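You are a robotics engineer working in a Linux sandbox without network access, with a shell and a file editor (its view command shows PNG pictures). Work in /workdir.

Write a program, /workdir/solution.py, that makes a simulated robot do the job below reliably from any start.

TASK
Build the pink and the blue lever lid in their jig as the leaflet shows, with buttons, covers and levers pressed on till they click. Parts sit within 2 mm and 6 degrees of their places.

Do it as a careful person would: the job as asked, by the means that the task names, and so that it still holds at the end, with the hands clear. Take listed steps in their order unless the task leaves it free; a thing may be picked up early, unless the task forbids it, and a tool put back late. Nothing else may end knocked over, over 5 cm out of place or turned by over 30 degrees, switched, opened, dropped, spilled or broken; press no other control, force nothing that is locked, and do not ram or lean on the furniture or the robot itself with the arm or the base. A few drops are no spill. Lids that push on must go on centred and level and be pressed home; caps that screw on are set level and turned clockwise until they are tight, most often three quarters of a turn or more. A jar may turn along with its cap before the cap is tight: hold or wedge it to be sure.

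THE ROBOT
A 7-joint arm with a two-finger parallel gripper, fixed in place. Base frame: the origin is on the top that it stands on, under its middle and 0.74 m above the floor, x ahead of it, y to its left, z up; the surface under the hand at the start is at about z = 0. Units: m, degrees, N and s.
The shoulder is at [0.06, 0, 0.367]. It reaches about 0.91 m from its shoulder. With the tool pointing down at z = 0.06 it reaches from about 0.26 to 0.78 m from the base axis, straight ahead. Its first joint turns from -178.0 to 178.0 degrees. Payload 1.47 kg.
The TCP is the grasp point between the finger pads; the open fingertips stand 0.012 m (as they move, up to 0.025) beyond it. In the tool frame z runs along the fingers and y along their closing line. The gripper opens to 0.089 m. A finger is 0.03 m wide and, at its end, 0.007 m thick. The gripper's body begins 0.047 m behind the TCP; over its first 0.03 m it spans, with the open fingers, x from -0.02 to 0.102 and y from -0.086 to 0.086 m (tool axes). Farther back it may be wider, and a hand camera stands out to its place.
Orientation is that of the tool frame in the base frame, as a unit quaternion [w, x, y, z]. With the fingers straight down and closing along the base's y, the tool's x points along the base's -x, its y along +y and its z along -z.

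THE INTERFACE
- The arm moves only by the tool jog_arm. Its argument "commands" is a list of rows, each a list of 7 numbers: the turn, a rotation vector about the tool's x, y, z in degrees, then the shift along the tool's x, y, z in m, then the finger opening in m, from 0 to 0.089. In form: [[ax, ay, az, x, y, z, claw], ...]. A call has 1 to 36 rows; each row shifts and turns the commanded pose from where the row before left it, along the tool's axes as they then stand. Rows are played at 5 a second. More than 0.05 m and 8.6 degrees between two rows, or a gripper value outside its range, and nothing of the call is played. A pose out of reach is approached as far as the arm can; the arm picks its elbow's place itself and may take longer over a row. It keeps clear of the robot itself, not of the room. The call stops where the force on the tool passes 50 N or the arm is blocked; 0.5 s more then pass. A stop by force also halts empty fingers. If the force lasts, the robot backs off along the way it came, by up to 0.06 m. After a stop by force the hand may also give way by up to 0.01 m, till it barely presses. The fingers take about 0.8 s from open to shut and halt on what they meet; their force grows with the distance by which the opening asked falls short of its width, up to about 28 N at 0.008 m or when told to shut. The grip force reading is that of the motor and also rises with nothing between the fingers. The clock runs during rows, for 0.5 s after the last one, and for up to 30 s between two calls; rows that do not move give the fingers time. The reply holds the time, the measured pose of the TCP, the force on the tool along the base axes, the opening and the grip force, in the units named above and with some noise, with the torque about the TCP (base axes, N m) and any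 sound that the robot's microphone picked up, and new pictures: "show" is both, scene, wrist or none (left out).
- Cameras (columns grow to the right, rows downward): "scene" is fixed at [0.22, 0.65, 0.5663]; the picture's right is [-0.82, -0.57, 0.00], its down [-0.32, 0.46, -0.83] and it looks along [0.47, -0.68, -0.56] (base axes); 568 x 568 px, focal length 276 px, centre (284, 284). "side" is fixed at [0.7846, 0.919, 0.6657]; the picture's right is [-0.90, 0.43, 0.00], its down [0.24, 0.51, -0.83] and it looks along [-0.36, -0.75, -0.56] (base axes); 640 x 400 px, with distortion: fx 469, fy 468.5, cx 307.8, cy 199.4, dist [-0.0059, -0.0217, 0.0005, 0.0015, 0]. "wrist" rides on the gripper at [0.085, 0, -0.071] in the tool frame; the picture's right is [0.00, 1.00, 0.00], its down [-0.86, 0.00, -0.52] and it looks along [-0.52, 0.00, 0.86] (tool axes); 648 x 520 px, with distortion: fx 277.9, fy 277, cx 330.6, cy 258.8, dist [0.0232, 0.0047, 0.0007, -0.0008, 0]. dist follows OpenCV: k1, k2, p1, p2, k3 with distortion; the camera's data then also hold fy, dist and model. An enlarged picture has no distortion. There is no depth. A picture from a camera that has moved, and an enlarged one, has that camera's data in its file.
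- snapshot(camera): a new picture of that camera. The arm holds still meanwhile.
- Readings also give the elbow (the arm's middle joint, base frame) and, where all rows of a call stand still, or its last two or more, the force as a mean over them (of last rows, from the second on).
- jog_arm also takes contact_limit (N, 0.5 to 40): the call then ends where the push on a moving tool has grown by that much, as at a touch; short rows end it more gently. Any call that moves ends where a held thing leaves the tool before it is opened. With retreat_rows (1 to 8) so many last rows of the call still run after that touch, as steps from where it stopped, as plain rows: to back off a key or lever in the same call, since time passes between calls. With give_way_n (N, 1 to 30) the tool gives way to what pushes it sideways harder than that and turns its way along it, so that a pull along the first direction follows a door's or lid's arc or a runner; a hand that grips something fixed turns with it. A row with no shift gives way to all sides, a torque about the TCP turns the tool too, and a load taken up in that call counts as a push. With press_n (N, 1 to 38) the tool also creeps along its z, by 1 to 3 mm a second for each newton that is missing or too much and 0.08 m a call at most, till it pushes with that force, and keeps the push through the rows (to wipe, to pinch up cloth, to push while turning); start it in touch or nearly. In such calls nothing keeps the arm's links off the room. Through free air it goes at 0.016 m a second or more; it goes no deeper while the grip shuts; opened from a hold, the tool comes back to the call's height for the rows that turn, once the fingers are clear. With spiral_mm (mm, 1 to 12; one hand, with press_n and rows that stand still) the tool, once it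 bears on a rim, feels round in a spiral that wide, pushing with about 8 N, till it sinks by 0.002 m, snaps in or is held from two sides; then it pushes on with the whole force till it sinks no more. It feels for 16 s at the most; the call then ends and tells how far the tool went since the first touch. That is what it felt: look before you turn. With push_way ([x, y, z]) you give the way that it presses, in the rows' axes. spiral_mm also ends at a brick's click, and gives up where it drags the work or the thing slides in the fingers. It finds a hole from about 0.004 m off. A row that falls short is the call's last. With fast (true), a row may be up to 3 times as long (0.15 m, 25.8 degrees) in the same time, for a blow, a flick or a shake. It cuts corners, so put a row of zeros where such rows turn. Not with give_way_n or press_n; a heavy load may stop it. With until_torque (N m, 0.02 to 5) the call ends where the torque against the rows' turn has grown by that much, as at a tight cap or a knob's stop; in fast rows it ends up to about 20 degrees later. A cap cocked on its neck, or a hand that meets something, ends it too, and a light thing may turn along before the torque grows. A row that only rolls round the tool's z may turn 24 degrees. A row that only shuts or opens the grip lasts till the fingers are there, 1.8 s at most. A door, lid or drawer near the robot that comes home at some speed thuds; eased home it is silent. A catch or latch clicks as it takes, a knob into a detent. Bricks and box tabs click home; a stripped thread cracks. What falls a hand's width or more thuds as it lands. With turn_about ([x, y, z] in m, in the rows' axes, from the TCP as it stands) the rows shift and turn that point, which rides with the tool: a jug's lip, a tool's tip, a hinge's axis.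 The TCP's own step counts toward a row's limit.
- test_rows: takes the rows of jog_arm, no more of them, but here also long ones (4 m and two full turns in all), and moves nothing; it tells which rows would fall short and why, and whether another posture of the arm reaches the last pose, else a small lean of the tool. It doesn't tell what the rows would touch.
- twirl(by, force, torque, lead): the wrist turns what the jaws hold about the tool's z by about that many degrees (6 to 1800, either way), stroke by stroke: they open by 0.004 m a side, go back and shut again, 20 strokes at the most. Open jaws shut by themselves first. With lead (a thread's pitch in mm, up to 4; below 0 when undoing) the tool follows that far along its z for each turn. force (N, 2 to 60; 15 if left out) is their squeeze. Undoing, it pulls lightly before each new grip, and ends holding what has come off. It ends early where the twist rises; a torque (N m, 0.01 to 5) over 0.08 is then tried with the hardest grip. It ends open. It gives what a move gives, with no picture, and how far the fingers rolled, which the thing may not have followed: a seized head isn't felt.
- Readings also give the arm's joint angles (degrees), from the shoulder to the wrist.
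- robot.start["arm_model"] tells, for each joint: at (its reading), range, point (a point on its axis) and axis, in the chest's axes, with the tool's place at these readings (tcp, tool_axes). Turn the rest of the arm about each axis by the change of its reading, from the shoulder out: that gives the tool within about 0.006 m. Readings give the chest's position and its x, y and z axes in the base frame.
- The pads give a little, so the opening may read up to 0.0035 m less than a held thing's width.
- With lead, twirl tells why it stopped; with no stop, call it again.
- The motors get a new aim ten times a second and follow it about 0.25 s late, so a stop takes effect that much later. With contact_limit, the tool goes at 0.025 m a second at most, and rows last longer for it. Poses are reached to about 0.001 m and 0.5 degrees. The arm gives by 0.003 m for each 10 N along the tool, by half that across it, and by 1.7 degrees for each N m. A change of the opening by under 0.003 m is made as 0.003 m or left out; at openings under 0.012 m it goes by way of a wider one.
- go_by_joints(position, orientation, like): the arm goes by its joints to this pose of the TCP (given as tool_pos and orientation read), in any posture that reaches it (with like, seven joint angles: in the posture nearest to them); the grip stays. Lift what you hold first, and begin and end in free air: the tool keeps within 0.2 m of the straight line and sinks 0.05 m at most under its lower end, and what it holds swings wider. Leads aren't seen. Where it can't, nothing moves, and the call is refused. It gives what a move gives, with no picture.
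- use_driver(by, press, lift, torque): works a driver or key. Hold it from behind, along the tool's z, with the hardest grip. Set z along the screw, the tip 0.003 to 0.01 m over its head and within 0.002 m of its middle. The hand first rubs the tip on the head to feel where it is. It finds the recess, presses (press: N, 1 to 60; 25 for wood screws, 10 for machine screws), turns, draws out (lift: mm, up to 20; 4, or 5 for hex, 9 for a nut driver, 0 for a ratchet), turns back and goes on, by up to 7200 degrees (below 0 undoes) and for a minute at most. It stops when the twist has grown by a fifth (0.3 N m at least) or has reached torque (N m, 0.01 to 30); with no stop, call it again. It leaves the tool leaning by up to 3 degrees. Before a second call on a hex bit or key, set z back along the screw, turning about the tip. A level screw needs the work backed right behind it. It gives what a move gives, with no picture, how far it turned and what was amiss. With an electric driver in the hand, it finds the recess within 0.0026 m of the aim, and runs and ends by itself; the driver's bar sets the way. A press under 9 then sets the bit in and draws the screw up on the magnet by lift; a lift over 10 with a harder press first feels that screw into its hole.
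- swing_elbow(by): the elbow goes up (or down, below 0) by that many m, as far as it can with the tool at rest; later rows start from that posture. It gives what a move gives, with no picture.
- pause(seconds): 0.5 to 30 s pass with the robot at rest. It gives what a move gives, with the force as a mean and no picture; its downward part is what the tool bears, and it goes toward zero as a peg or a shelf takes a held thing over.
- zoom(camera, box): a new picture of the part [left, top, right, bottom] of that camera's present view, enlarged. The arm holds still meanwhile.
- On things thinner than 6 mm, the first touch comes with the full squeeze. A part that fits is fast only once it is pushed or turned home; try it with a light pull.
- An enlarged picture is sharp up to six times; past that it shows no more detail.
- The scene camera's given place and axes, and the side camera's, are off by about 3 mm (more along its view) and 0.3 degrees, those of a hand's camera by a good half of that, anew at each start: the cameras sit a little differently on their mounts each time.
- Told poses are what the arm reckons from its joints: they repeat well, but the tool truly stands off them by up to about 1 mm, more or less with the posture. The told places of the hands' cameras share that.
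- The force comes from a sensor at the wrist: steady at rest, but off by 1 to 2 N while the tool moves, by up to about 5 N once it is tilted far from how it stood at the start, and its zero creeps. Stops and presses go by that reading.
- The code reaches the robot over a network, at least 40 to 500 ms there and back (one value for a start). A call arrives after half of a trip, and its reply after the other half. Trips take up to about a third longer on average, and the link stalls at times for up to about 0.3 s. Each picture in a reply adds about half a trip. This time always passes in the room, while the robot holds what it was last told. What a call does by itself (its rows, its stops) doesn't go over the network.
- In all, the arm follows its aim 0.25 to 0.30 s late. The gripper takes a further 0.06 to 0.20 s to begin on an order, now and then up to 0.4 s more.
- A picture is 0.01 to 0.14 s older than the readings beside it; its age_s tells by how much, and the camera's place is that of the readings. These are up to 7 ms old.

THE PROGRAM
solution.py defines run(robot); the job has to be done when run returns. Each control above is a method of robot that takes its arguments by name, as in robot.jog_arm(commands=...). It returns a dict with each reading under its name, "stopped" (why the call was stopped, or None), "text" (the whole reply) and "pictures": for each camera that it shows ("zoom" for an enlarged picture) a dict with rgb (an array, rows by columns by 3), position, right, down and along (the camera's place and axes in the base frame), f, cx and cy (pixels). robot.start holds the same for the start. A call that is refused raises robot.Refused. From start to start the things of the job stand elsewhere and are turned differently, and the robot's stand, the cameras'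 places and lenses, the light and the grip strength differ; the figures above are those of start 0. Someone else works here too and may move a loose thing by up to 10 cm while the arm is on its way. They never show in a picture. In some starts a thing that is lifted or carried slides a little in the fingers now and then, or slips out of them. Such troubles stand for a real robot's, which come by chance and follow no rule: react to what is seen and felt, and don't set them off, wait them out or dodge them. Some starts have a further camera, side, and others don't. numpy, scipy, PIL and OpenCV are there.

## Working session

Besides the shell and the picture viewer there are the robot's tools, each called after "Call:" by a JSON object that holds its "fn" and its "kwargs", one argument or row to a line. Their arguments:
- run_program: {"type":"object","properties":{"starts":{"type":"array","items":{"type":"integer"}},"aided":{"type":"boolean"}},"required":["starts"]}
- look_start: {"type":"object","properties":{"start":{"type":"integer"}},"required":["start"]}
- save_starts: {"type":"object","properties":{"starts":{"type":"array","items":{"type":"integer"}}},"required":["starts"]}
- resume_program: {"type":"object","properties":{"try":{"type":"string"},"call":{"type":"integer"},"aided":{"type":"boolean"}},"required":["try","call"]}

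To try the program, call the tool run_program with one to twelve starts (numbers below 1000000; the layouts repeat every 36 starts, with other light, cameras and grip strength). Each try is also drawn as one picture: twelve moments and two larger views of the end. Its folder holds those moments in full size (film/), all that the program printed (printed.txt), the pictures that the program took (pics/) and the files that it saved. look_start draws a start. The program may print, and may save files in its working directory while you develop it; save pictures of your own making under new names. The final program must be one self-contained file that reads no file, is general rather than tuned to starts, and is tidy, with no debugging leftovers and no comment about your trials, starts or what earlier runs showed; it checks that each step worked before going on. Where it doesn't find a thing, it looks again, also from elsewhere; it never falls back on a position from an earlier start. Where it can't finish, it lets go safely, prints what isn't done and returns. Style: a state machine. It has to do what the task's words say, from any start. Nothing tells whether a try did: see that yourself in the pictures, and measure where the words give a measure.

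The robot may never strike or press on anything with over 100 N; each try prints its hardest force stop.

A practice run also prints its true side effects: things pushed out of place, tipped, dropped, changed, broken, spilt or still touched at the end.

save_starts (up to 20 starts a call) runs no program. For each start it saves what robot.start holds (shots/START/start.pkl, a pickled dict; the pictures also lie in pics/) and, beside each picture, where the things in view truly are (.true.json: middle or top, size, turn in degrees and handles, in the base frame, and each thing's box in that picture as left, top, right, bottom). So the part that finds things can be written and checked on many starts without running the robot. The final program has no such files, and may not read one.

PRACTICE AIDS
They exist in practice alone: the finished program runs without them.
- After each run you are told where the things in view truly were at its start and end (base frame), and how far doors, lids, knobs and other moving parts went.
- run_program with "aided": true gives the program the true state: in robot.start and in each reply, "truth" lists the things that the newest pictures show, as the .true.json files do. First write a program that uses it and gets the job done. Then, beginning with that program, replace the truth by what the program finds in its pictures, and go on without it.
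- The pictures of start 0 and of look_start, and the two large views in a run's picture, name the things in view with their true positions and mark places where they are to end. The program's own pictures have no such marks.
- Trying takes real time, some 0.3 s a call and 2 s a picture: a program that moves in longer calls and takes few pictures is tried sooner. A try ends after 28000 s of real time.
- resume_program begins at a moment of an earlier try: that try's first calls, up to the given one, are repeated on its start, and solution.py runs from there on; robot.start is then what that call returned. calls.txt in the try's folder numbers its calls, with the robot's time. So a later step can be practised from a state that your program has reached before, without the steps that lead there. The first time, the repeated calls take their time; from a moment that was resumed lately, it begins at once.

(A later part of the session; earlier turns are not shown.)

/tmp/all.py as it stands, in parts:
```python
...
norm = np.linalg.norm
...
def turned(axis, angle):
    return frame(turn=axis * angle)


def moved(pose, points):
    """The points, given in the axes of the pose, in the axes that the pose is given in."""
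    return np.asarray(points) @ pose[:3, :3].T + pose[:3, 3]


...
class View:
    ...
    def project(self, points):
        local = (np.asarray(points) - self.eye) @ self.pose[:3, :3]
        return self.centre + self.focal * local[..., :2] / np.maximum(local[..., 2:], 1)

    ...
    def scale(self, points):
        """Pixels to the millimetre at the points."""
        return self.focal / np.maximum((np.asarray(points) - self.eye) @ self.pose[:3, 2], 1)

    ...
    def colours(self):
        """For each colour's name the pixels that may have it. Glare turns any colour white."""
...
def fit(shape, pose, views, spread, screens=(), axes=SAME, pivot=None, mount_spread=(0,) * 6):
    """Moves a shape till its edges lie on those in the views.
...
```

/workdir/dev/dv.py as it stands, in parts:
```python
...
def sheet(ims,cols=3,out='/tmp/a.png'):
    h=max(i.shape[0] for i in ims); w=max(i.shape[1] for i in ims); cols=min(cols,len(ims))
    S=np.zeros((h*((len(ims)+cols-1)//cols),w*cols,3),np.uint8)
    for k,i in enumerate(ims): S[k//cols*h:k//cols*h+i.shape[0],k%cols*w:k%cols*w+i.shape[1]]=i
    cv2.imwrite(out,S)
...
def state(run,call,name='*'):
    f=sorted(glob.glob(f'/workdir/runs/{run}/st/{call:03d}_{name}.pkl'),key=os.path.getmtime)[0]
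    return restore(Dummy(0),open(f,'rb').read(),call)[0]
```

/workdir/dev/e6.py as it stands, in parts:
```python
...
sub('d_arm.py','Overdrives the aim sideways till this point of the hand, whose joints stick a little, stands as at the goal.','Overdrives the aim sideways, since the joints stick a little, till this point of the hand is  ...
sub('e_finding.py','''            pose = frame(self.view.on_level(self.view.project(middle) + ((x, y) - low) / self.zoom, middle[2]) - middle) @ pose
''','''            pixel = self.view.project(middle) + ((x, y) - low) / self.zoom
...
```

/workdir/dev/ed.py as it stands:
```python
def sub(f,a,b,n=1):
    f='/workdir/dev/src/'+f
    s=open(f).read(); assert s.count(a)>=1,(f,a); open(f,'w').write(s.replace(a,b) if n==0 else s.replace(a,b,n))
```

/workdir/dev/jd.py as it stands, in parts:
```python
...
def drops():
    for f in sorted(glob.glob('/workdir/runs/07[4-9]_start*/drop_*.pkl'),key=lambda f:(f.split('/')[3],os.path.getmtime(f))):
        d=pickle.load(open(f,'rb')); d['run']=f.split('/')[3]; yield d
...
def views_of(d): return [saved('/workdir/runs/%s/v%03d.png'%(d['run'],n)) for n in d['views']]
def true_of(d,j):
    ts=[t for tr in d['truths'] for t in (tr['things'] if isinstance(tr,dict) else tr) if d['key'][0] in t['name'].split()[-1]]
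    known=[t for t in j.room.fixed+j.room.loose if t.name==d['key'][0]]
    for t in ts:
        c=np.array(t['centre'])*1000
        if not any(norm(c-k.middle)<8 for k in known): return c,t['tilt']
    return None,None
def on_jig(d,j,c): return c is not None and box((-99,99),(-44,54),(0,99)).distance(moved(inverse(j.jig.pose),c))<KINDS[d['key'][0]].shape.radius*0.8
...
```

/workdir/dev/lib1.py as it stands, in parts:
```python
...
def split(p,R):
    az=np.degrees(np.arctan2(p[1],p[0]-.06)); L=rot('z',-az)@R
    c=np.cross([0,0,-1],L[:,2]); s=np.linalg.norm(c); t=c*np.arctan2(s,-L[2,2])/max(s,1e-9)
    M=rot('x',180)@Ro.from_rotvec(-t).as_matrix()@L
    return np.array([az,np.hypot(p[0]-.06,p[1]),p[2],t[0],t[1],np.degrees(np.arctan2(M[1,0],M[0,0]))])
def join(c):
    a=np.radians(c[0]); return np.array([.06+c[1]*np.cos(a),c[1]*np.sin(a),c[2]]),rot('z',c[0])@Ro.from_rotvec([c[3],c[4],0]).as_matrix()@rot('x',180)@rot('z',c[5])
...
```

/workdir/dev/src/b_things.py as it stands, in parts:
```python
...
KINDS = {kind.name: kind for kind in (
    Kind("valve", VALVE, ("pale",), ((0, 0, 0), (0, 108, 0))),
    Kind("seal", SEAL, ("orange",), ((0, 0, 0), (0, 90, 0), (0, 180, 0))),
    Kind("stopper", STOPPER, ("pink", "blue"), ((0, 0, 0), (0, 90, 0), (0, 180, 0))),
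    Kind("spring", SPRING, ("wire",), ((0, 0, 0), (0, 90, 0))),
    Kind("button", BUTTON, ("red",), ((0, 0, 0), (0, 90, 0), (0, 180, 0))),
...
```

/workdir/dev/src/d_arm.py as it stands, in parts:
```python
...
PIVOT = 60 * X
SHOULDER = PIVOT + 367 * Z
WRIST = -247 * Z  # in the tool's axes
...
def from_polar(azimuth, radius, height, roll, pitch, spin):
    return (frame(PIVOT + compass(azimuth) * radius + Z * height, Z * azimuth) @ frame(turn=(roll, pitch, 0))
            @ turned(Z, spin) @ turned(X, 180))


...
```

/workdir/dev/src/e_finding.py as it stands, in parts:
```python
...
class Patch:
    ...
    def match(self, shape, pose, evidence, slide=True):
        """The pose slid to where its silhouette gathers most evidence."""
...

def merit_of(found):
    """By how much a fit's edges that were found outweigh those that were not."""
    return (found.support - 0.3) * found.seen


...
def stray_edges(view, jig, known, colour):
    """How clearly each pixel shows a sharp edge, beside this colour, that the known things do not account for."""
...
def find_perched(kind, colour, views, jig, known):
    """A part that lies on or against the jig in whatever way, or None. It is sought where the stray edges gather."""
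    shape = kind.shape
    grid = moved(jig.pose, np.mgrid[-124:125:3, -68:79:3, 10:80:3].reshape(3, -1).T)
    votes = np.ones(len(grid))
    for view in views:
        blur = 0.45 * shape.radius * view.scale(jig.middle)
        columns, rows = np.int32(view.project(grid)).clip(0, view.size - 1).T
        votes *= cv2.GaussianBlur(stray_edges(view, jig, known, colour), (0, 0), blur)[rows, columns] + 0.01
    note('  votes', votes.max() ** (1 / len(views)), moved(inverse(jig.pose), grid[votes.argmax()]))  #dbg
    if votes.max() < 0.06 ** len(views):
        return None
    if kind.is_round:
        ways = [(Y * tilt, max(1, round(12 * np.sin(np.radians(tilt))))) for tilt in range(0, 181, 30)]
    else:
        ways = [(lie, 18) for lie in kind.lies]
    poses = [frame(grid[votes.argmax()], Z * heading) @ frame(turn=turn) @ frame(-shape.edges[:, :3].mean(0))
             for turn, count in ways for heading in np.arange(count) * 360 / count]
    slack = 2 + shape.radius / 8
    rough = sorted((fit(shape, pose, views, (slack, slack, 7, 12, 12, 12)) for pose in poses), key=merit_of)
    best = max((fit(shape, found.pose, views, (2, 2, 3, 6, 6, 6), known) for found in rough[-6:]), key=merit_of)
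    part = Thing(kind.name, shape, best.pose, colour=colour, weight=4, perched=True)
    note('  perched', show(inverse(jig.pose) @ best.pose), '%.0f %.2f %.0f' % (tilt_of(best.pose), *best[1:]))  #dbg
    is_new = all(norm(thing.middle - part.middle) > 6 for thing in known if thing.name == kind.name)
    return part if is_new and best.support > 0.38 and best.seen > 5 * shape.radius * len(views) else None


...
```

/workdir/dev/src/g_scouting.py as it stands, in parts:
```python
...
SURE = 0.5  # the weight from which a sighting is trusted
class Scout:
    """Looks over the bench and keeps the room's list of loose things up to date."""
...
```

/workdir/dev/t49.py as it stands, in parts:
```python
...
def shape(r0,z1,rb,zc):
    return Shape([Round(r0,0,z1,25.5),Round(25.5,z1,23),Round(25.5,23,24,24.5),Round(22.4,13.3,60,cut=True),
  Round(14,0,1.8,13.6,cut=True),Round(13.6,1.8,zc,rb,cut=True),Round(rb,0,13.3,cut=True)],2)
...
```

Call:
{"fn": "run_program", "kwargs": {
  "starts": [8,9,10,11,12,13],
  "aided": true
}}

```text
start 8: the program ran to its end; ended at 1068 s after 652 calls; force stops 0; side effects: none; picture: runs/075_start8/film.png
truly, at the start (base frame, m): lid valve middle [0.358, 0.602, 0.023], turned -167.0 degrees; valve seal middle [0.425, 0.696, 0.006], turned 65.0 degrees; lid stopper middle [0.521, 0.515, 0.012], turned 168.0 degrees; valve spring middle [0.459, 0.496, 0.008], turned -137.0 degrees; lid valve middle [0.282, 0.004, 0.023], turned 82.0 degrees; valve seal middle [0.383, 0.266, 0.006], turned -24.0 degrees; lid stopper middle [0.411, 0.177, 0.012], turned 158.0 degrees; valve spring middle [0.353, 0.13, 0.008], turned -167.0 degrees; valve button middle [0.224, 0.46, 0.006], turned 103.0 degrees; lid cover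 middle [0.269, 0.599, 0.014], turned 142.0 degrees; lid lever middle [0.365, 0.453, 0.005], turned -167.0 degrees; valve button middle [0.424, 0.07, 0.006], turned -15.0 degrees; lid cover middle [0.521, -0.116, 0.014], turned -105.0 degrees; lid lever middle [0.309, 0.085, 0.005], turned -165.0 degrees; leaflet middle [0.572, 0.233, 0.133], turned -90.0 degrees
truly, at the end (base frame, m): lid valve middle [0.265, 0.206, 0.035], turned -151.0 degrees; valve seal middle [0.265, 0.206, 0.022], turned -1.0 degrees; lid stopper middle [0.265, 0.315, 0.032], turned 159.0 degrees; valve spring middle [0.459, 0.496, 0.008], turned -137.0 degrees; lid valve middle [0.265, 0.315, 0.035], turned 62.0 degrees; valve seal middle [0.265, 0.315, 0.022], turned -8.0 degrees; lid stopper middle [0.253, 0.257, 0.032], turned 160.0 degrees; valve spring middle [0.353, 0.13, 0.008], turned -167.0 degrees; valve button middle [0.224, 0.46, 0.006], turned 103.0 degrees; lid cover middle [0.269, 0.599, 0.014], turned 142.0 degrees; lid lever middle [0.365, 0.453, 0.005], turned -167.0 degrees; valve button middle [0.424, 0.07, 0.006], turned -15.0 degrees; lid cover middle [0.521, -0.116, 0.014], turned -105.0 degrees; lid lever middle [0.309, 0.085, 0.005], turned -165.0 degrees
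valve of the pink lid: dropped on purpose
valve of the blue lid: dropped on purpose
seal of the pink lid: dropped on purpose
seal of the blue lid: dropped on purpose
stopper of the pink lid: dropped on purpose
stopper of the blue lid: dropped on purpose
stopper of the blue lid: it is nowhere to be seen
stopper of the blue lid: it is nowhere to be seen
stopper of the blue lid: it is nowhere to be seen
Not done: stopper of the blue lid, spring of the pink lid, spring of the blue lid, button of the pink lid, button of the blue lid, cover of the pink lid, cover of the blue lid, lever of the pink lid, lever of the blue lid

start 9: the program ran to its end; ended at 1357 s after 722 calls; force stops 0; side effects: none; picture: runs/075_start9/film.png
truly, at the start (base frame, m): lid valve middle [0.676, 0.349, 0.023], turned -96.0 degrees; valve seal middle [0.716, 0.218, 0.006], turned 79.0 degrees; lid stopper middle [0.525, 0.32, 0.012], turned 41.0 degrees; valve spring middle [0.571, -0.041, 0.008], turned -177.0 degrees; lid valve middle [0.386, -0.227, 0.023], turned 110.0 degrees; valve seal middle [0.477, -0.017, 0.006], turned -46.0 degrees; lid stopper middle [0.555, 0.024, 0.012], turned 149.0 degrees; valve spring middle [0.366, -0.325, 0.008], turned 2.0 degrees; valve button middle [0.522, 0.203, 0.006], turned 103.0 degrees; lid cover middle [0.632, 0.107, 0.014], turned 7.0 degrees; lid lever middle [0.771, 0.076, 0.005], turned -69.0 degrees; valve button middle [0.379, -0.166, 0.006], turned -106.0 degrees; lid cover middle [0.405, -0.091, 0.014], turned 141.0 degrees; lid lever middle [0.255, -0.314, 0.005], turned -147.0 degrees; leaflet middle [0.603, -0.215, 0.133], turned -135.0 degrees
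truly, at the end (base frame, m): lid valve middle [0.368, -0.007, 0.035], turned -105.0 degrees; valve seal middle [0.368, -0.007, 0.022], turned 5.0 degrees; lid stopper middle [0.445, 0.071, 0.032], turned 105.0 degrees; valve spring middle [0.571, -0.041, 0.008], turned -177.0 degrees; lid valve middle [0.445, 0.071, 0.035], turned 116.0 degrees; valve seal middle [0.446, 0.071, 0.022], turned 7.0 degrees; lid stopper middle [0.401, 0.027, 0.033], turned 139.0 degrees; valve spring middle [0.366, -0.325, 0.008], turned 2.0 degrees; valve button middle [0.522, 0.203, 0.006], turned 103.0 degrees; lid cover middle [0.632, 0.107, 0.014], turned 7.0 degrees; lid lever middle [0.771, 0.076, 0.005], turned -69.0 degrees; valve button middle [0.379, -0.166, 0.006], turned -106.0 degrees; lid cover middle [0.405, -0.091, 0.014], turned 141.0 degrees; lid lever middle [0.255, -0.314, 0.005], turned -147.0 degrees
valve of the pink lid: dropped on purpose
valve of the blue lid: dropped on purpose
seal of the pink lid: dropped on purpose
seal of the pink lid: the fingers did not close on it
seal of the blue lid: dropped on purpose
stopper of the pink lid: dropped on purpose
stopper of the blue lid: dropped on purpose
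stopper of the blue lid: it is nowhere to be seen
stopper of the blue lid: it is nowhere to be seen
stopper of the blue lid: it is nowhere to be seen
Not done: stopper of the blue lid, spring of the pink lid, spring of the blue lid, button of the pink lid, button of the blue lid, cover of the pink lid, cover of the blue lid, lever of the pink lid, lever of the blue lid

start 10: the program ran to its end; ended at 1521 s after 728 calls; force stops 0; side effects: pressed on wallx- with the arm or base; picture: runs/075_start10/film.png
truly, at the start (base frame, m): lid valve middle [0.515, 0.377, 0.023], turned -57.0 degrees; valve seal middle [0.426, 0.246, 0.006], turned -69.0 degrees; lid stopper middle [0.364, 0.454, 0.012], turned 151.0 degrees; valve spring middle [0.573, 0.357, 0.008], turned 161.0 degrees; lid valve middle [0.263, -0.182, 0.023], turned 19.0 degrees; valve seal middle [0.382, 0.045, 0.006], turned -163.0 degrees; lid stopper middle [0.353, 0.124, 0.012], turned -6.0 degrees; valve spring middle [0.162, 0.012, 0.008], turned -156.0 degrees; valve button middle [0.503, 0.282, 0.006], turned 57.0 degrees; lid cover middle [0.732, 0.321, 0.014], turned 89.0 degrees; lid lever middle [0.598, 0.481, 0.005], turned 14.0 degrees; lid cover middle [0.274, 0.009, 0.014], turned 42.0 degrees; lid lever middle [0.226, -0.07, 0.018], turned -45.0 degrees; leaflet middle [0.561, 0.023, 0.133], turned -134.0 degrees
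truly, at the end (base frame, m): lid valve middle [0.375, 0.282, 0.035], turned -62.0 degrees; valve seal middle [0.375, 0.282, 0.022], turned -63.0 degrees; lid stopper middle [0.349, 0.213, 0.032], turned 150.0 degrees; valve spring middle [0.573, 0.357, 0.008], turned 161.0 degrees; lid valve middle [0.297, 0.205, 0.035], turned -71.0 degrees; valve seal middle [0.297, 0.206, 0.022], turned -159.0 degrees; lid stopper middle [0.353, 0.124, 0.012], turned -6.0 degrees; valve spring middle [0.162, 0.012, 0.008], turned -156.0 degrees; valve button middle [0.503, 0.282, 0.006], turned 57.0 degrees; lid cover middle [0.732, 0.321, 0.014], turned 89.0 degrees; lid lever middle [0.598, 0.481, 0.005], turned 14.0 degrees; valve button middle [0.086, -0.141, 0.006], turned 170.0 degrees; lid cover middle [0.274, 0.009, 0.014], turned 42.0 degrees; lid lever middle [0.226, -0.07, 0.018], turned -45.0 degrees
valve of the pink lid: dropped on purpose
valve of the blue lid: dropped on purpose
valve of the blue lid: a move ended early (stopped in row 2: the held thing left the tool; the commanded pose is now the measured one)
valve of the blue lid: a move ended early (stopped in row 7: the arm was blocked (forearm on something outside); the commanded pose is now the measured one)
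seal of the pink lid: dropped on purpose
seal of the blue lid: the fingers did not close on it
seal of the blue lid: it is no longer where it was
seal of the blue lid: dropped on purpose
stopper of the pink lid: dropped on purpose
stopper of the pink lid: it is not where it seemed to be
stopper of the pink lid: it is no longer where it was
stopper of the pink lid: it is nowhere to be seen
stopper of the pink lid: it is nowhere to be seen
Not done: stopper of the pink lid, stopper of the blue lid, spring of the pink lid, spring of the blue lid, button of the pink lid, button of the blue lid, cover of the pink lid, cover of the blue lid, lever of the pink lid, lever of the blue lid

start 11: the program ran to its end; ended at 1567 s after 966 calls; force stops 0; side effects: none; picture: runs/075_start11/film.png
truly, at the start (base frame, m): lid valve middle [0.453, 0.0, 0.023], turned 87.0 degrees; valve seal middle [0.523, 0.467, 0.006], turned -129.0 degrees; lid stopper middle [0.482, 0.342, 0.012], turned 47.0 degrees; valve spring middle [0.509, 0.012, 0.008], turned -52.0 degrees; lid valve middle [0.306, 0.281, 0.023], turned 70.0 degrees; valve seal middle [0.345, 0.014, 0.006], turned 32.0 degrees; lid stopper middle [0.407, -0.06, 0.012], turned 113.0 degrees; valve button middle [0.535, 0.271, 0.006], turned -89.0 degrees; lid cover middle [0.582, 0.151, 0.014], turned -21.0 degrees; lid lever middle [0.487, 0.139, 0.005], turned -12.0 degrees; valve button middle [0.319, -0.035, 0.006], turned 117.0 degrees; lid cover middle [0.222, -0.065, 0.014], turned -150.0 degrees; lid lever middle [0.372, -0.003, 0.005], turned -118.0 degrees; leaflet middle [0.558, -0.119, 0.133], turned -135.0 degrees
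truly, at the end (base frame, m): lid valve middle [0.374, 0.141, 0.035], turned 81.0 degrees; valve seal middle [0.296, 0.063, 0.022], turned -115.0 degrees; lid stopper middle [0.374, 0.141, 0.032], turned 26.0 degrees; valve spring middle [0.374, 0.142, 0.041], turned -101.0 degrees; lid valve middle [0.296, 0.063, 0.035], turned 66.0 degrees; valve seal middle [0.374, 0.141, 0.022], turned -159.0 degrees; lid stopper middle [0.296, 0.063, 0.032], turned 130.0 degrees; valve button middle [0.296, 0.063, 0.056], turned -84.0 degrees; lid cover middle [0.375, 0.14, 0.052], turned -44.0 degrees; lid lever middle [0.487, 0.139, 0.005], turned -12.0 degrees; valve button middle [0.374, 0.141, 0.056], turned 125.0 degrees; lid cover middle [0.305, 0.099, 0.043], turned -154.0 degrees; lid lever middle [0.373, -0.007, 0.005], turned -121.0 degrees
valve of the pink lid: dropped on purpose
valve of the blue lid: dropped on purpose
seal of the pink lid: dropped on purpose
seal of the blue lid: dropped on purpose
stopper of the pink lid: dropped on purpose
stopper of the blue lid: dropped on purpose
spring of the pink lid: dropped on purpose
spring of the blue lid: dropped on purpose
button of the pink lid: dropped on purpose
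button of the blue lid: dropped on purpose
cover of the pink lid: dropped on purpose
cover of the blue lid: dropped on purpose
cover of the blue lid: it is nowhere to be seen
cover of the blue lid: it is nowhere to be seen
cover of the blue lid: it is nowhere to be seen
Not done: cover of the blue lid, lever of the pink lid, lever of the blue lid

start 12: the program ran to its end; ended at 1755 s after 1059 calls; force stops 0; side effects: none; picture: runs/075_start12/film.png
truly, at the start (base frame, m): lid valve middle [0.533, 0.128, 0.023], turned -149.0 degrees; valve seal middle [0.599, 0.345, 0.006], turned 2.0 degrees; lid stopper middle [0.497, 0.278, 0.012], turned -169.0 degrees; valve spring middle [0.685, 0.421, 0.008], turned 162.0 degrees; lid valve middle [0.464, 0.101, 0.023], turned 146.0 degrees; valve seal middle [0.303, 0.016, 0.006], turned -135.0 degrees; lid stopper middle [0.362, -0.047, 0.012], turned -136.0 degrees; valve spring middle [0.195, -0.007, 0.008], turned 6.0 degrees; valve button middle [0.607, 0.161, 0.006], turned 146.0 degrees; lid cover middle [0.366, 0.336, 0.014], turned 171.0 degrees; lid lever middle [0.747, 0.372, 0.005], turned 43.0 degrees; valve button middle [0.45, -0.008, 0.006], turned 23.0 degrees; lid cover middle [0.331, -0.117, 0.014], turned -43.0 degrees; lid lever middle [0.264, -0.248, 0.005], turned 69.0 degrees
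truly, at the end (base frame, m): lid valve middle [0.332, 0.099, 0.035], turned 163.0 degrees; valve seal middle [0.332, 0.099, 0.022], turned -2.0 degrees; lid stopper middle [0.411, 0.176, 0.032], turned -32.0 degrees; valve spring middle [0.411, 0.176, 0.041], turned 140.0 degrees; lid valve middle [0.411, 0.176, 0.035], turned 142.0 degrees; valve seal middle [0.411, 0.176, 0.022], turned 176.0 degrees; lid stopper middle [0.332, 0.099, 0.032], turned -170.0 degrees; valve spring middle [0.128, 0.033, 0.008], turned 5.0 degrees; valve button middle [0.607, 0.161, 0.006], turned 146.0 degrees; lid cover middle [0.366, 0.336, 0.014], turned 171.0 degrees; lid lever middle [0.747, 0.372, 0.005], turned 43.0 degrees; valve button middle [0.45, -0.008, 0.006], turned 23.0 degrees; lid cover middle [0.331, -0.117, 0.014], turned -43.0 degrees; lid lever middle [0.264, -0.248, 0.005], turned 69.0 degrees
valve of the pink lid: dropped on purpose
valve of the blue lid: dropped on purpose
seal of the pink lid: dropped on purpose
seal of the blue lid: dropped on purpose
stopper of the pink lid: dropped on purpose
stopper of the blue lid: dropped on purpose
spring of the pink lid: the fingers did not close on it
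spring of the pink lid: it is no longer where it was
spring of the pink lid: dropped on purpose
spring of the blue lid: the hand cannot get at it
spring of the blue lid: the hand cannot get at it
spring of the blue lid: the hand cannot get at it
spring of the blue lid: the hand cannot get at it
spring of the blue lid: the hand cannot get at it
spring of the blue lid: the hand cannot get at it
spring of the blue lid: the hand cannot get at it
Not done: spring of the blue lid, button of the pink lid, button of the blue lid, cover of the pink lid, cover of the blue lid, lever of the pink lid, lever of the blue lid

start 13: the program ran to its end; ended at 2093 s after 1315 calls; force stops 0; side effects: none; picture: runs/075_start13/film.png
truly, at the start (base frame, m): lid valve middle [0.496, 0.485, 0.023], turned 79.0 degrees; valve seal middle [0.665, 0.521, 0.006], turned -154.0 degrees; lid stopper middle [0.434, 0.182, 0.012], turned -28.0 degrees; valve spring middle [0.592, 0.45, 0.008], turned -115.0 degrees; lid valve middle [0.249, 0.1, 0.023], turned 145.0 degrees; valve seal middle [0.177, 0.025, 0.006], turned -157.0 degrees; lid stopper middle [0.34, 0.07, 0.012], turned 32.0 degrees; valve button middle [0.483, 0.229, 0.006], turned -44.0 degrees; lid cover middle [0.568, 0.266, 0.014], turned 41.0 degrees; lid lever middle [0.717, 0.32, 0.005], turned 9.0 degrees; valve button middle [0.375, 0.127, 0.006], turned -5.0 degrees; lid cover middle [0.262, 0.001, 0.014], turned -44.0 degrees; lid lever middle [0.292, -0.085, 0.005], turned 70.0 degrees; leaflet middle [0.568, 0.053, 0.133], turned -133.0 degrees
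truly, at the end (base frame, m): lid valve middle [0.374, 0.284, 0.035], turned -89.0 degrees; valve seal middle [0.297, 0.205, 0.022], turned -80.0 degrees; lid stopper middle [0.375, 0.284, 0.032], turned -45.0 degrees; valve spring middle [0.298, 0.205, 0.041], turned -54.0 degrees; lid valve middle [0.297, 0.205, 0.035], turned 132.0 degrees; valve seal middle [0.374, 0.284, 0.022], turned 52.0 degrees; lid stopper middle [0.297, 0.205, 0.032], turned 9.0 degrees; valve button middle [0.297, 0.205, 0.056], turned -41.0 degrees; lid cover middle [0.381, 0.247, 0.042], turned 31.0 degrees; lid lever middle [0.717, 0.32, 0.005], turned 9.0 degrees; valve button middle [0.374, 0.284, 0.056], turned -20.0 degrees; lid cover middle [0.262, 0.001, 0.014], turned -44.0 degrees; lid lever middle [0.292, -0.085, 0.005], turned 70.0 degrees
valve of the pink lid: it is no longer where it was
valve of the pink lid: dropped on purpose
valve of the blue lid: dropped on purpose
seal of the pink lid: dropped on purpose
seal of the blue lid: dropped on purpose
stopper of the pink lid: dropped on purpose
stopper of the blue lid: dropped on purpose
stopper of the blue lid: it has shifted in the fingers
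spring of the pink lid: dropped on purpose
spring of the blue lid: dropped on purpose
spring of the blue lid: it does not go in
button of the pink lid: dropped on purpose
button of the blue lid: dropped on purpose
cover of the pink lid: dropped on purpose
cover of the pink lid: it is not where it seemed to be
cover of the pink lid: it is nowhere to be seen
cover of the pink lid: it is nowhere to be seen
cover of the pink lid: it is nowhere to be seen
Letting go: there is no free way for the arm
Not done: cover of the pink lid, cover of the blue lid, lever of the pink lid, lever of the blue lid
```

```bash
cd /workdir/runs; n=$(grep -n 'forearm' 075_start10/log.txt | head -1 | cut -d: -f1); sed -n "$((n-22)),$((n+8))p" 075_start10/log.txt | sed -e 's/  */ /g' -e 's/\[ /[/g' | cut -c1-150; grep leaflet 075_start10/log.txt | head -1;  for d in 075_start*; do echo == $d; grep -E '^(FLIPPED|  votes|  perched|  follow)' $d/log.txt | sed -e 's/  */ /g' -e 's/\[ /[/g' | awk '/^FLIPPED/{if(l)print l; l=$2" "$3; next} /votes/{l=l" | "substr($2,1,4); next} /perched/{l=l" t"$(NF-2)" s"$(NF-1)" n"$NF; next} /follow/{l=l" f"$NF} END{print l}' | cut -c1-130; done
```

```text
 t291.4 [39.3 375.8 183.1 0.1 0.2 112.8] J [40. -3. -1. 147. 0. 36. -113.] F [-0. -0.2 -0.1] g88.8 
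 view 32
 t295.4 [42.2 349.2 182.9 -0.1 0.1 0.1] J [41. -8. 1. 152. 0. 35. -0.] F [-0.1 -0.3 -0.3] g88.8 
 t296.8 [42.2 349.4 182.9 -0.1 0.1 0.2] J [41. -8. 1. 152. 0. 35. -0.] F [-0.1 -0.2 -0.2] g88.8 
 view 33
 t300.7 [45.1 375.9 182.6 0.2 0.2 -112.9] J [34. -3. 11. 147. 1. 36. 112.] F [0.1 -0.2 -0.1] g88.8 
 t302.1 [45.1 375.9 182.6 0.2 0.2 -112.8] J [34. -3. 11. 147. 1. 36. 112.] F [0.1 -0.2 -0.1] g88.8 
 view 34
 votes 0.119110614550653 [-19. -5. 34.]
 perched [-15. 0.6 29.5 123.3 10.3 -121.6] 91 0.44 740
STATE choose valve blue 238 s call 156
plan valve [325.5 233.9 29.5 95.2 49.2 -94. ] [39.8 315.9 49.9 7.2 -27.1 -165.2] open 14 cost 28.9 False
STATE approach valve blue 238 s call 156
 t309.2 [45. 390.1 182.4 0.2 0.3 -112.7] J [34. -0. 11. 144. 0. 36. 112.] F [-0.3 -0.3 -0.3] g14.4 
 t311.9 [38.3 389.9 182.8 8. -26.9 -163.7] J [38. -5. 10. 157. 82. 4. 92.] F [0.1 0.1 0.1] g14.4 
 t313.6 [38.3 288.6 103.2 7.8 -27. -163.7] J [32. 1. 8. 162. 148. 12. 19.] F [0.1 -0.1 0.2] g14.4 
 t315.0 [38.4 288.9 103.2 7.9 -26.8 -163.5] J [32. 1. 8. 162. 147. 12. 20.] F [0.1 0. 0.2] g14.4 
 view 35
 follow [325.4 234.4 29.5 95.4 49. -94.2] 0.64
plan valve [325.4 234.4 29.5 95.4 49. -94.2] [39.8 313.7 48.4 12.5 -48.4 14.5] open 14 cost 26.7 False
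 t318.3 [38.4 289.3 103.2 -0.1 -0.1 -164.1] J [-8. 30. 59. 141. 129. -34. 39.] F [-0.1 -0.6 -0.3] g14.4 
 t321.9 [37.2 268.9 102.4 -0.2 0. 17. ] J [37. -4. 0. 169. -1. 14. -16.] F [-0.3 -0.1 -0.2] g14.4 
 t328.3 [36.2 281.9 81.7 14. -44.1 18.5] J [89. -70. -132. 165. -173. 22. 58.] F [0.1 -0.1 -0.1] g14.4 stopped in row 7: the arm was blocked (forearm 
TROUBLE a move ended early (stopped in row 7: the arm was blocked (forearm on something outside); the commanded pose is now the measured one) 
STATE recover valve blue 250 s call 164
 t329.6 [36.2 281.9 81.6 14. -44.1 18.5] J [89. -70. -132. 165. -173. 22. 58.] F [0.1 0. 0. ] g14.4 
STATE search_jig valve blue 251 s call 165
 t332.1 [36.1 282. 182.7 0.1 -0. 18.5] J [91. -39. -62. 162. -46. 50. 15.] F [-0.4 0.1 -0.5] g88.5 
 t335.7 [39.4 375.8 183.5 -0. -0. 112.9] J [43. -3. -3. 147. -0. 36. -113.] F [-0.2 -0.4 0. ] g88.5 
 t337.1 [39.4 376.1 183.1 -0. -0. 113. ] J [43. -3. -4. 147. -0. 36. -113.] F [-0.1 -0.3 -0. ] g88.5 
 view 36
leaflet [563.   20.9   0.    0.    0.   45.7] 0.6059604966617821
== 075_start10
valve pink | 0.14 t1 s0.42 n819 f0.47
valve blue | 0.14 t177 s0.47 n488 f0.41 | 0.11 t91 s0.44 n740 f0.64 | 0.12 t176 s0.49 n432 f0.65
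seal pink | 0.32 t1 s0.56 n786 f0.58 f0.03 | 0.01
seal blue | 0.28 t36 s0.56 n802 f0.58
stopper pink | 0.23 t87 s0.12 n890 f0.02 | 0.23 t94 s0.11 n800 f0.10 | 0.23 t94 s0.12 n800 | 0.23 t129 s0.18 n1308
== 075_start11
valve pink | 0.17 t26 s0.56 n916 f0.68
valve blue | 0.16 t0 s0.64 n750 f0.72
seal pink | 0.31 t35 s0.63 n796 f0.66
seal blue | 0.35 t1 s0.67 n795 f0.59
stopper pink | 0.23 t1 s0.53 n1312 f0.57
stopper blue | 0.28 t17 s0.54 n1450 f0.64
spring pink | 0.49 t84 s0.44 n313 f0.36
spring blue | 0.42 t2 s0.54 n354 f0.52
button pink | 0.42 t1 s0.62 n318 f0.72
button blue | 0.42 t0 s0.69 n340 f0.76
cover pink | 0.19 t16 s0.60 n1822 f0.63
cover blue | 0.19 t88 s0.18 n1318 | 0.19 t88 s0.18 n1382 | 0.19 t85 s0.20 n1442
== 075_start12
valve pink | 0.17 t0 s0.52 n804 f0.63
valve blue | 0.19 t0 s0.65 n903 f0.67
seal pink | 0.20 t33 s0.56 n794 f0.70
seal blue | 0.15 t0 s0.63 n772 f0.59
stopper pink | 0.30 t86 s0.33 n600
stopper blue | 0.24 t18 s0.62 n1462 f0.58 f0.02
spring pink | 0.70 t83 s0.48 n336 f0.56 f0.44 f0.48 | 0.14 t107 s0.30 n342 | 0.12 t108 s0.22 n194 f0.45 | 0.12 t119 s0.25 n302 | 0
== 075_start13
 f0.03
valve pink | 0.16 t110 s0.74 n656 f0.71
valve blue | 0.13 t27 s0.58 n918 f0.55
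seal pink | 0.26 t38 s0.59 n795 f0.61
seal blue | 0.32 t1 s0.60 n795 f0.60
stopper pink | 0.25 t19 s0.53 n1298 f0.58
stopper blue | 0.20 t21 s0.27 n1362
spring pink | 0.46 t174 s0.40 n302 f0.40
spring blue | 0.49 t168 s0.38 n346 f0.40
button pink | 0.26 t1 s0.58 n347 f0.63
button blue | 0.29 t1 s0.64 n340 f0.67
cover pink | 0.14 t84 s0.17 n1372 f0.04 | 0.14 t84 s0.17 n1358 | 0.14 t84 s0.16 n1352 | 0.14 t84 s0.16 n1360
== 075_start8
valve pink | 0.16 t0 s0.54 n734 f0.56
valve blue | 0.15 t29 s0.71 n780 f0.61
seal pink | 0.26 t25 s0.64 n804 f0.61
seal blue | 0.31 t1 s0.63 n780 f0.54
stopper pink | 0.19 t21 s0.55 n1474 f0.60
stopper blue | 0.20 t12 s0.36 n1398 | 0.19 t12 s0.35 n1394 | 0.20 t11 s0.34 n1396
== 075_start9
valve pink | 0.16 t0 s0.54 n830 f0.57
valve blue | 0.15 t0 s0.53 n777 f0.61
seal pink | 0.29 t34 s0.54 n784 f0.58 | 0.30 t32 s0.62 n798 f0.61
seal blue | 0.12 t35 s0.51 n812 f0.50
stopper pink | 0.29 t90 s0.56 n926 f0.60
stopper blue | 0.16 t102 s0.18 n716 | 0.16 t21 s0.25 n1400 | 0.17 t23 s0.27 n1518
```

```bash
cd /workdir/dev; cat > t65.py <<'EOF'
from dv import *
import re
rows=[]
for f in sorted(glob.glob('/workdir/runs/0[4-7]*_start*/log.txt')):
    st=''
    for l in open(f):
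        if l.startswith('STATE'): st=l.split()[1]
        m=re.match(r'   t[\d.]+ \[([^\]]*)\] J \[([^\]]*)\]',l)
        if m:
            p=np.array(m[1].split(),float); J=np.array(m[2].split(),float)
            pose=from_polar(*p); w=moved(pose,WRIST)
            rows.append((norm(w-SHOULDER),norm((w-PIVOT)[:2]),*J,int(f.split('/')[3][:3]),hash(f)%100000,st in('grasp',)))
R=np.array(rows); np.save('/tmp/R.npy',R)
normal=np.isin(R[:,9],(40,43,58,60,63,64,73))
for lo,hi in zip((0,160,180,200,215,232,250,270,300,400),(160,180,200,215,232,250,270,300,400,999)):
    s=(R[:,0]>=lo)&(R[:,0]<hi); r=R[s]
    if len(r): print(lo,hi,len(r),'normal runs',len(set(R[s&normal,10])),'grasp',len(set(R[s&normal&(R[:,11]>0),10])),'|J3|>45: %.3f'%(abs(r[:,4])>45).mean(),'>90: %.3f'%(abs(r[:,4])>90).mean(),'flip %.2f'%(abs(r[:,6])>110).mean(),'J2<-50 %.3f'%(r[:,3]<-50).mean(), 'minJ6',r[:,7].min())
print(len(set(R[normal,10])))
EOF
python3 t65.py
```

```text
0 160 4 normal runs 0 grasp 0 |J3|>45: 1.000 >90: 0.000 flip 1.00 J2<-50 0.000 minJ6 38.0
160 180 16 normal runs 1 grasp 0 |J3|>45: 1.000 >90: 0.125 flip 1.00 J2<-50 0.125 minJ6 22.0
180 200 41 normal runs 3 grasp 2 |J3|>45: 0.488 >90: 0.195 flip 0.63 J2<-50 0.171 minJ6 -78.0
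200 215 79 normal runs 11 grasp 7 |J3|>45: 0.228 >90: 0.114 flip 0.08 J2<-50 0.000 minJ6 -88.0
215 232 505 normal runs 47 grasp 35 |J3|>45: 0.057 >90: 0.034 flip 0.04 J2<-50 0.002 minJ6 -89.0
232 250 2394 normal runs 65 grasp 41 |J3|>45: 0.006 >90: 0.003 flip 0.01 J2<-50 0.004 minJ6 -81.0
250 270 2729 normal runs 73 grasp 57 |J3|>45: 0.005 >90: 0.001 flip 0.01 J2<-50 0.001 minJ6 -82.0
270 300 7436 normal runs 84 grasp 71 |J3|>45: 0.005 >90: 0.000 flip 0.01 J2<-50 0.087 minJ6 -79.0
300 400 19575 normal runs 84 grasp 84 |J3|>45: 0.004 >90: 0.001 flip 0.00 J2<-50 0.001 minJ6 -76.0
400 999 25037 normal runs 84 grasp 84 |J3|>45: 0.004 >90: 0.001 flip 0.00 J2<-50 0.001 minJ6 -76.0
84
```

```bash
cd /workdir/dev; cat > t66.py <<'EOF'
from jd import *
import re
def cases():
    """search_jig calls in logs: (run, call, views)"""
    for f in sorted(glob.glob('/workdir/runs/075_start*/log.txt')):
        run=f.split('/')[3]; cur=None
        for l in open(f):
            if l.startswith('STATE'):
                if cur: yield cur
                w=l.split(); cur=dict(run=run,call=int(w[-1]),key=(w[2],w[3]),views=[]) if w[1]=='search_jig' else None
            elif cur and l.startswith('   view'): cur['views'].append(int(l.split()[1]))
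def setup(d):
    Scout.find_outlooks=lambda s: []
    j=state(d['run'],d['call'],'search_jig' if d['run'][:3]=='075' else 'choose'); kind=KINDS[d['key'][0]]
    known=[j.jig,*(p for lid in j.built.values() for p in lid.values()),*(t for t in j.room.loose if t.weight>SURE and t is not j.part)]
    return j,kind,d['key'][1] if d['key'][1] in kind.colours else kind.colours[0],views_of(d),known
TRUE={('075_start8','stopper','blue'):(253,257,32),('075_start9','stopper','blue'):(401,27,33),('075_start10','stopper','pink'):(349,213,32),('075_start11','cover','blue'):(305,99,43),('075_start13','cover','pink'):(381,247,42)}
if __name__=='__main__':
  ims=[]; done=set()
  for d in cases():
    k=(d['run'],*d['key'])
    if k in TRUE and k not in done:
        done.add(k); j,kind,colour,views,known=setup(d); c=np.array(TRUE[k])
        grid = moved(j.jig.pose, np.mgrid[-124:125:3, -68:79:3, 10:80:3].reshape(3, -1).T)
        es=[stray_edges(v,j.jig,known,colour) for v in views]; out=[]
        for b in (0.45,0.6,0.8):
            votes=np.ones(len(grid))
            for v,e in zip(views,es):
                cc,rr=np.int32(v.project(grid)).clip(0,v.size-1).T
                votes*=cv2.GaussianBlur(e,(0,0),b*kind.shape.radius*v.scale(j.jig.middle))[rr,cc]+0.01
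            out.append((grid[votes.argmax()]-c).round())
        print(k,*out)
        for v,e in zip(views,es):
            p=np.int32(v.project(c)); im=np.uint8(np.clip(v.rgb[...,::-1]*0.6+e[...,None]*[0,160,160],0,255))
            ims.append(cv2.copyMakeBorder(im,130,130,130,130,0)[p[1]+20:p[1]+240,p[0]+20:p[0]+240])
  sheet(ims,6)
EOF
python3 t66.py
```

```text
('075_start10', 'stopper', 'pink') [-2. 19.  5.] [-2. 14.  8.] [2. 6. 2.]
('075_start11', 'cover', 'blue') [12. 12. -3.] [ 7.  8. -3.] [ 7.  4. -3.]
('075_start13', 'cover', 'pink') [ 2. -0. 37.] [ 2. -0. 31.] [ 2. -0. 25.]
('075_start8', 'stopper', 'blue') [-19.  -1. -10.] [-10.  -1. -16.] [ -4.   2. -10.]
('075_start9', 'stopper', 'blue') [-9. 18. -2.] [ -3.  11. -11.] [ 2.  7. -5.]
```

View /tmp/a.png

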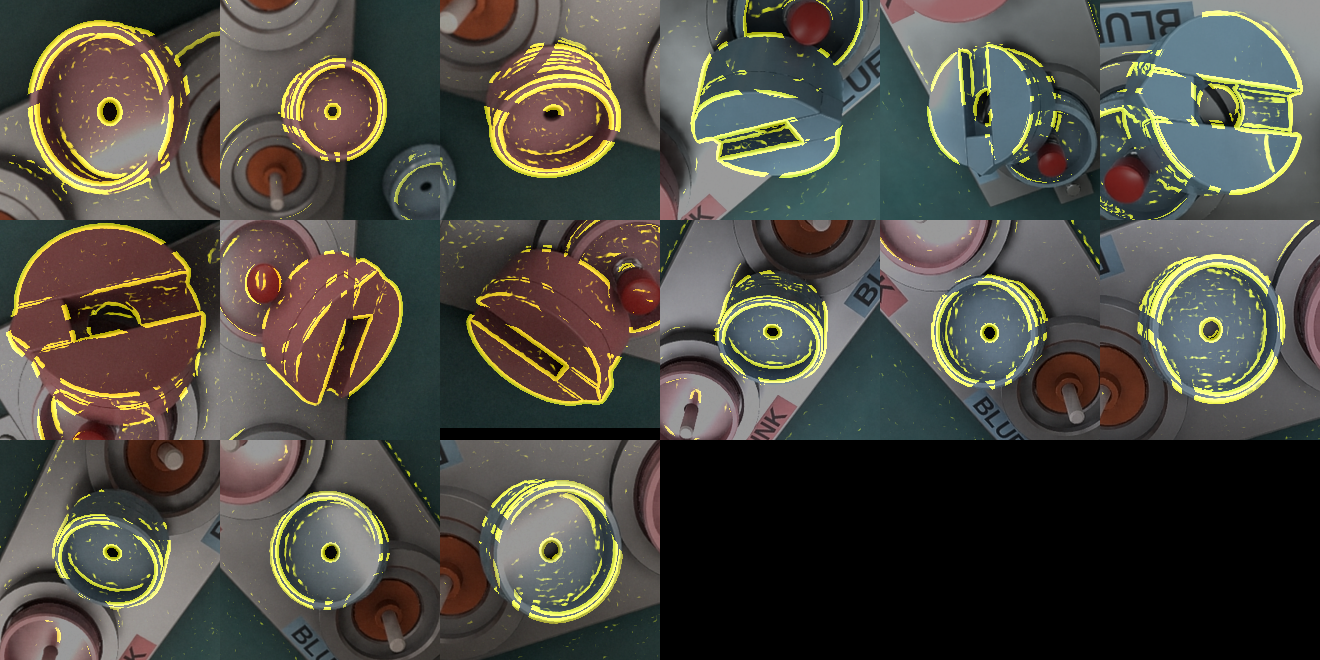

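```bash
cd /workdir/dev; python3 - <<'EOF'
from ed import sub
sub('e_finding.py','''        blur = 0.45 * shape.radius * view.scale(jig.middle)
''','''        blur = (0.8 if kind.name in ("stopper", "cover") else 0.45) * shape.radius * view.scale(jig.middle)
''')
sub('e_finding.py','''    if kind.is_round:
        ways = [(Y * tilt, max(1, round(12 * np.sin(np.radians(tilt))))) for tilt in range(0, 181, 30)]
    else:
        ways = [(lie, 18) for lie in kind.lies]
''','''    if kind.name == "lever":
        ways = [(lie, 18) for lie in kind.lies]
    else:
        ways = [(Y * tilt, max(1, round(12 * np.sin(np.radians(tilt))))) for tilt in range(0, 181, 30)]
''')
sub('e_finding.py','''    slack = 2 + shape.radius / 8
    rough = sorted((fit(shape, pose, views, (slack, slack, 7, 12, 12, 12)) for pose in poses), key=merit_of)
    best = max((fit(shape, found.pose, views, (2, 2, 3, 6, 6, 6), known) for found in rough[-6:]), key=merit_of)
''','''    slack = 2 + shape.radius / 8
    for spins in (range(0, 360, 30) if kind.name == "cover" else [0], [0]):
        fits = sorted((fit(shape, pose, views, (slack, slack, 9, 12, 12, 12)) for pose in poses), key=merit_of)
        poses = [found.pose @ turned(Z, spin) for found in fits[-6:] for spin in spins]
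    best = max((fit(shape, pose, views, (2, 2, 3, 6, 6, 6), known) for pose in poses), key=merit_of)
''')
sub('e_finding.py','''def merit_of(found):
    """By how much a fit's edges that were found outweigh those that were not."""
    return (found.support - 0.3) * found.seen
''','''def merit_of(found):
    """How much more of a fit's edges was found than chance would give."""
    return (found.support - 0.3) * found.seen
''')
EOF
cat > t67.py <<'EOF'
from t66 import *
import dv
from multiprocessing import Pool
cv2.setNumThreads(1)
def one(d):
    j,kind,colour,views,known=setup(d); L=[]
    dv.note=lambda *a: L.append(a)
    if d['run'][:3]=='074':
        known=[k for k in known]; c,_=true_of(d,j); on=on_jig(d,j,c)
    else: c=TRUE.get((d['run'],*d['key'])); on=True
    t=time.time(); p=find_perched(kind,colour,views,j.jig,known)
    return ' '.join(map(str,[d['run'][:3]+d['run'][9:],*d['key'],'ON' if on else '--','%.2f'%L[0][1],L[1][2] if L[1:] else '', 'FOUND' if p else 'none',(p.middle-c).round() if p and c is not None else '','%.0fs'%(time.time()-t)]))
if __name__=='__main__':
    ds=[d for d in [*drops(),*cases()] if d['key'][0] in sys.argv[1:] and len(d['views'])>1]
    ds=list({(d['run'],d['key']):d for d in ds[::-1]}.values())
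    with Pool(2) as p:
        for r in sorted(p.map(one,ds,1),key=lambda r:(r.split()[3],r.split()[1])): print(r)
EOF
time python3 t67.py stopper cover | sed -e 's/  */ /g' -e 's/\[ /[/g' -e 's/\. / /g' -e 's/\.\]/]/g'
```

```text
0745 cover blue -- 0.07 87 0.26 1200 none 28s
0745 cover pink -- 0.13 12 0.61 1730 FOUND [0 0 0] 29s
0744 cover pink -- 0.04 none 1s
0743 cover blue -- 0.04 none 1s
0743 cover pink -- 0.05 none 1s
0742 cover blue -- 0.04 none 1s
0742 cover pink -- 0.13 88 0.24 1096 none 26s
0746 stopper pink -- 0.02 none 1s
0745 stopper blue -- 0.07 37 0.49 82 none 5s
0745 stopper pink -- 0.08 99 0.12 660 none 11s
0744 stopper blue -- 0.11 119 0.12 974 none 11s
0744 stopper pink -- 0.02 none 1s
0743 stopper pink -- 0.03 none 1s
0742 stopper blue -- 0.15 92 0.20 1216 none 12s
0742 stopper pink -- 0.04 none 1s
0741 stopper pink -- 0.03 none 0s
07513 cover pink ON 0.11 81 0.20 1322 none 34s
07511 cover blue ON 0.11 40 0.60 1676 FOUND [-0 -0 -1] 30s
07511 cover pink ON 0.13 16 0.60 1822 FOUND 31s
0759 stopper blue ON 0.11 24 0.53 1450 FOUND [-1 0 0] 10s
0759 stopper pink ON 0.20 48 0.36 202 none 7s
0758 stopper blue ON 0.14 21 0.53 1406 FOUND [-1 -0 -0] 11s
0758 stopper pink ON 0.14 21 0.55 1476 FOUND 10s
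07513 stopper blue ON 0.14 1 0.52 1438 FOUND 10s
07513 stopper pink ON 0.17 19 0.54 1296 FOUND 10s
07512 stopper blue ON 0.17 18 0.62 1464 FOUND 11s
07512 stopper pink ON 0.17 90 0.53 540 FOUND 7s
07511 stopper blue ON 0.21 17 0.54 1452 FOUND 11s
07511 stopper pink ON 0.17 1 0.53 1312 FOUND 11s
07510 stopper pink ON 0.15 21 0.44 1490 FOUND [0 0 1] 10s
0743 stopper blue ON 0.19 50 0.55 1046 FOUND [0 -1 -0] 11s
real	2m54.562s
user	5m44.903s
sys	0m0.689s
```

```bash
cd /workdir/dev; python3 - <<'EOF'
from ed import sub
sub('e_finding.py','''    votes = np.ones(len(grid))
''','''    votes = 1.2 - grid[:, 2] / 150  # the views tell the height badly, and the lower places are the likelier
''')
EOF
time python3 t67.py cover valve lever | sed -e 's/  */ /g' -e 's/\[ /[/g' -e 's/\. / /g' -e 's/\.\]/]/g'
```

```text
0745 cover blue -- 0.06 87 0.26 1200 none 29s
0745 cover pink -- 0.13 12 0.61 1730 FOUND [0 0 0] 32s
0744 cover pink -- 0.05 none 1s
0743 cover blue -- 0.04 none 1s
0743 cover pink -- 0.05 none 1s
0742 cover blue -- 0.04 none 1s
0742 cover pink -- 0.11 87 0.25 1090 none 31s
0743 lever blue -- 0.04 none 1s
0743 lever pink -- 0.09 92 0.29 429 none 10s
0742 lever blue -- 0.04 none 1s
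0742 lever pink -- 0.12 172 0.43 710 FOUND [1 0 1] 12s
0747 valve blue -- 0.13 155 0.10 516 none 10s
0747 valve pink -- 0.09 70 0.34 906 none 10s
0745 valve blue -- 0.12 109 0.67 754 FOUND [1 0 1] 9s
0745 valve pink -- 0.05 none 0s
0744 valve pink -- 0.08 135 0.14 604 none 9s
0743 valve blue -- 0.05 none 1s
0742 valve blue -- 0.16 0 0.64 632 FOUND [0 0 0] 8s
0741 valve blue -- 0.06 none 0s
0740 valve blue -- 0.04 none 0s
07513 cover pink ON 0.11 84 0.26 1238 none 35s
07511 cover blue ON 0.12 78 0.24 668 none 32s
07511 cover pink ON 0.14 16 0.60 1822 FOUND 31s
0745 lever blue ON 0.10 3 0.43 796 FOUND [-18 6 1] 14s
0745 lever pink ON 0.14 10 0.51 879 FOUND [1 -0 1] 14s
0759 valve blue ON 0.16 0 0.53 777 FOUND 9s
0759 valve pink ON 0.17 0 0.54 830 FOUND 9s
0758 valve blue ON 0.15 29 0.71 780 FOUND 8s
0758 valve pink ON 0.17 0 0.54 734 FOUND 9s
07513 valve blue ON 0.14 27 0.58 916 FOUND 8s
07513 valve pink ON 0.17 110 0.74 656 FOUND 8s
07512 valve blue ON 0.20 0 0.65 906 FOUND 9s
07512 valve pink ON 0.18 0 0.53 804 FOUND 8s
07511 valve blue ON 0.17 0 0.64 750 FOUND 10s
07511 valve pink ON 0.18 26 0.56 916 FOUND 10s
07510 valve blue ON 0.15 0 0.40 819 FOUND 9s
07510 valve pink ON 0.15 1 0.42 819 FOUND 9s
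0746 valve blue ON 0.18 0 0.55 734 FOUND [0 -0 1] 9s
0746 valve pink ON 0.14 1 0.61 832 FOUND [0 -1 2] 9s
0744 valve blue ON 0.17 28 0.65 850 FOUND [1 0 0] 9s
0743 valve pink ON 0.15 30 0.51 921 FOUND [-0 1 1] 9s
0742 valve pink ON 0.12 0 0.60 830 FOUND [0 0 0] 9s
0741 valve pink ON 0.22 108 0.50 734 FOUND [1 0 -1] 9s
0740 valve pink ON 0.17 26 0.48 898 FOUND [-0 0 0] 5s
real	3m51.811s
user	7m38.743s
sys	0m0.966s
```

```bash
cd /workdir/dev; python3 - <<'EOF'
from ed import sub
sub('e_finding.py','''        fits = sorted((fit(shape, pose, views, (slack, slack, 9, 12, 12, 12)) for pose in poses), key=merit_of)
''','''        fits = [fit(shape, pose, views, (slack, slack, 9, 12, 12, 12)) for pose in poses]
        fits.sort(key=lambda found: merit_of(found, 0.1))
''')
sub('e_finding.py','''def merit_of(found):
    """How much more of a fit's edges was found than chance would give."""
    return (found.support - 0.3) * found.seen
''','''def merit_of(found, chance=0.3):
    """How much more of a fit's edges was found than chance would give."""
    return (found.support - chance) * found.seen
''')
EOF
time python3 t67.py cover stopper lever seal spring button | sed -e 's/  */ /g' -e 's/\[ /[/g' -e 's/\. / /g' -e 's/\.\]/]/g' | awk '($4=="ON" && ($0 !~ /FOUND/ || $2=="cover" || $2=="lever")) || ($4=="--" && /FOUND/)'
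```

```text
0745 cover pink -- 0.13 12 0.61 1730 FOUND [0 0 0] 31s
0742 lever pink -- 0.12 172 0.43 710 FOUND [1 0 1] 11s
0742 seal blue -- 0.20 178 0.62 572 FOUND 9s
0740 seal pink -- 0.19 177 0.66 582 FOUND 6s
07513 cover pink ON 0.11 84 0.26 1238 none 34s
07511 cover blue ON 0.12 77 0.23 788 none 32s
07511 cover pink ON 0.14 16 0.60 1822 FOUND 32s
0745 lever blue ON 0.10 3 0.43 796 FOUND [-18 6 1] 13s
0745 lever pink ON 0.14 10 0.51 879 FOUND [1 -0 1] 13s
07510 seal blue ON 0.02 none 0s
07512 spring blue ON 0.14 82 0.42 72 none 7s
real	6m48.464s
user	13m27.917s
sys	0m2.168s
```

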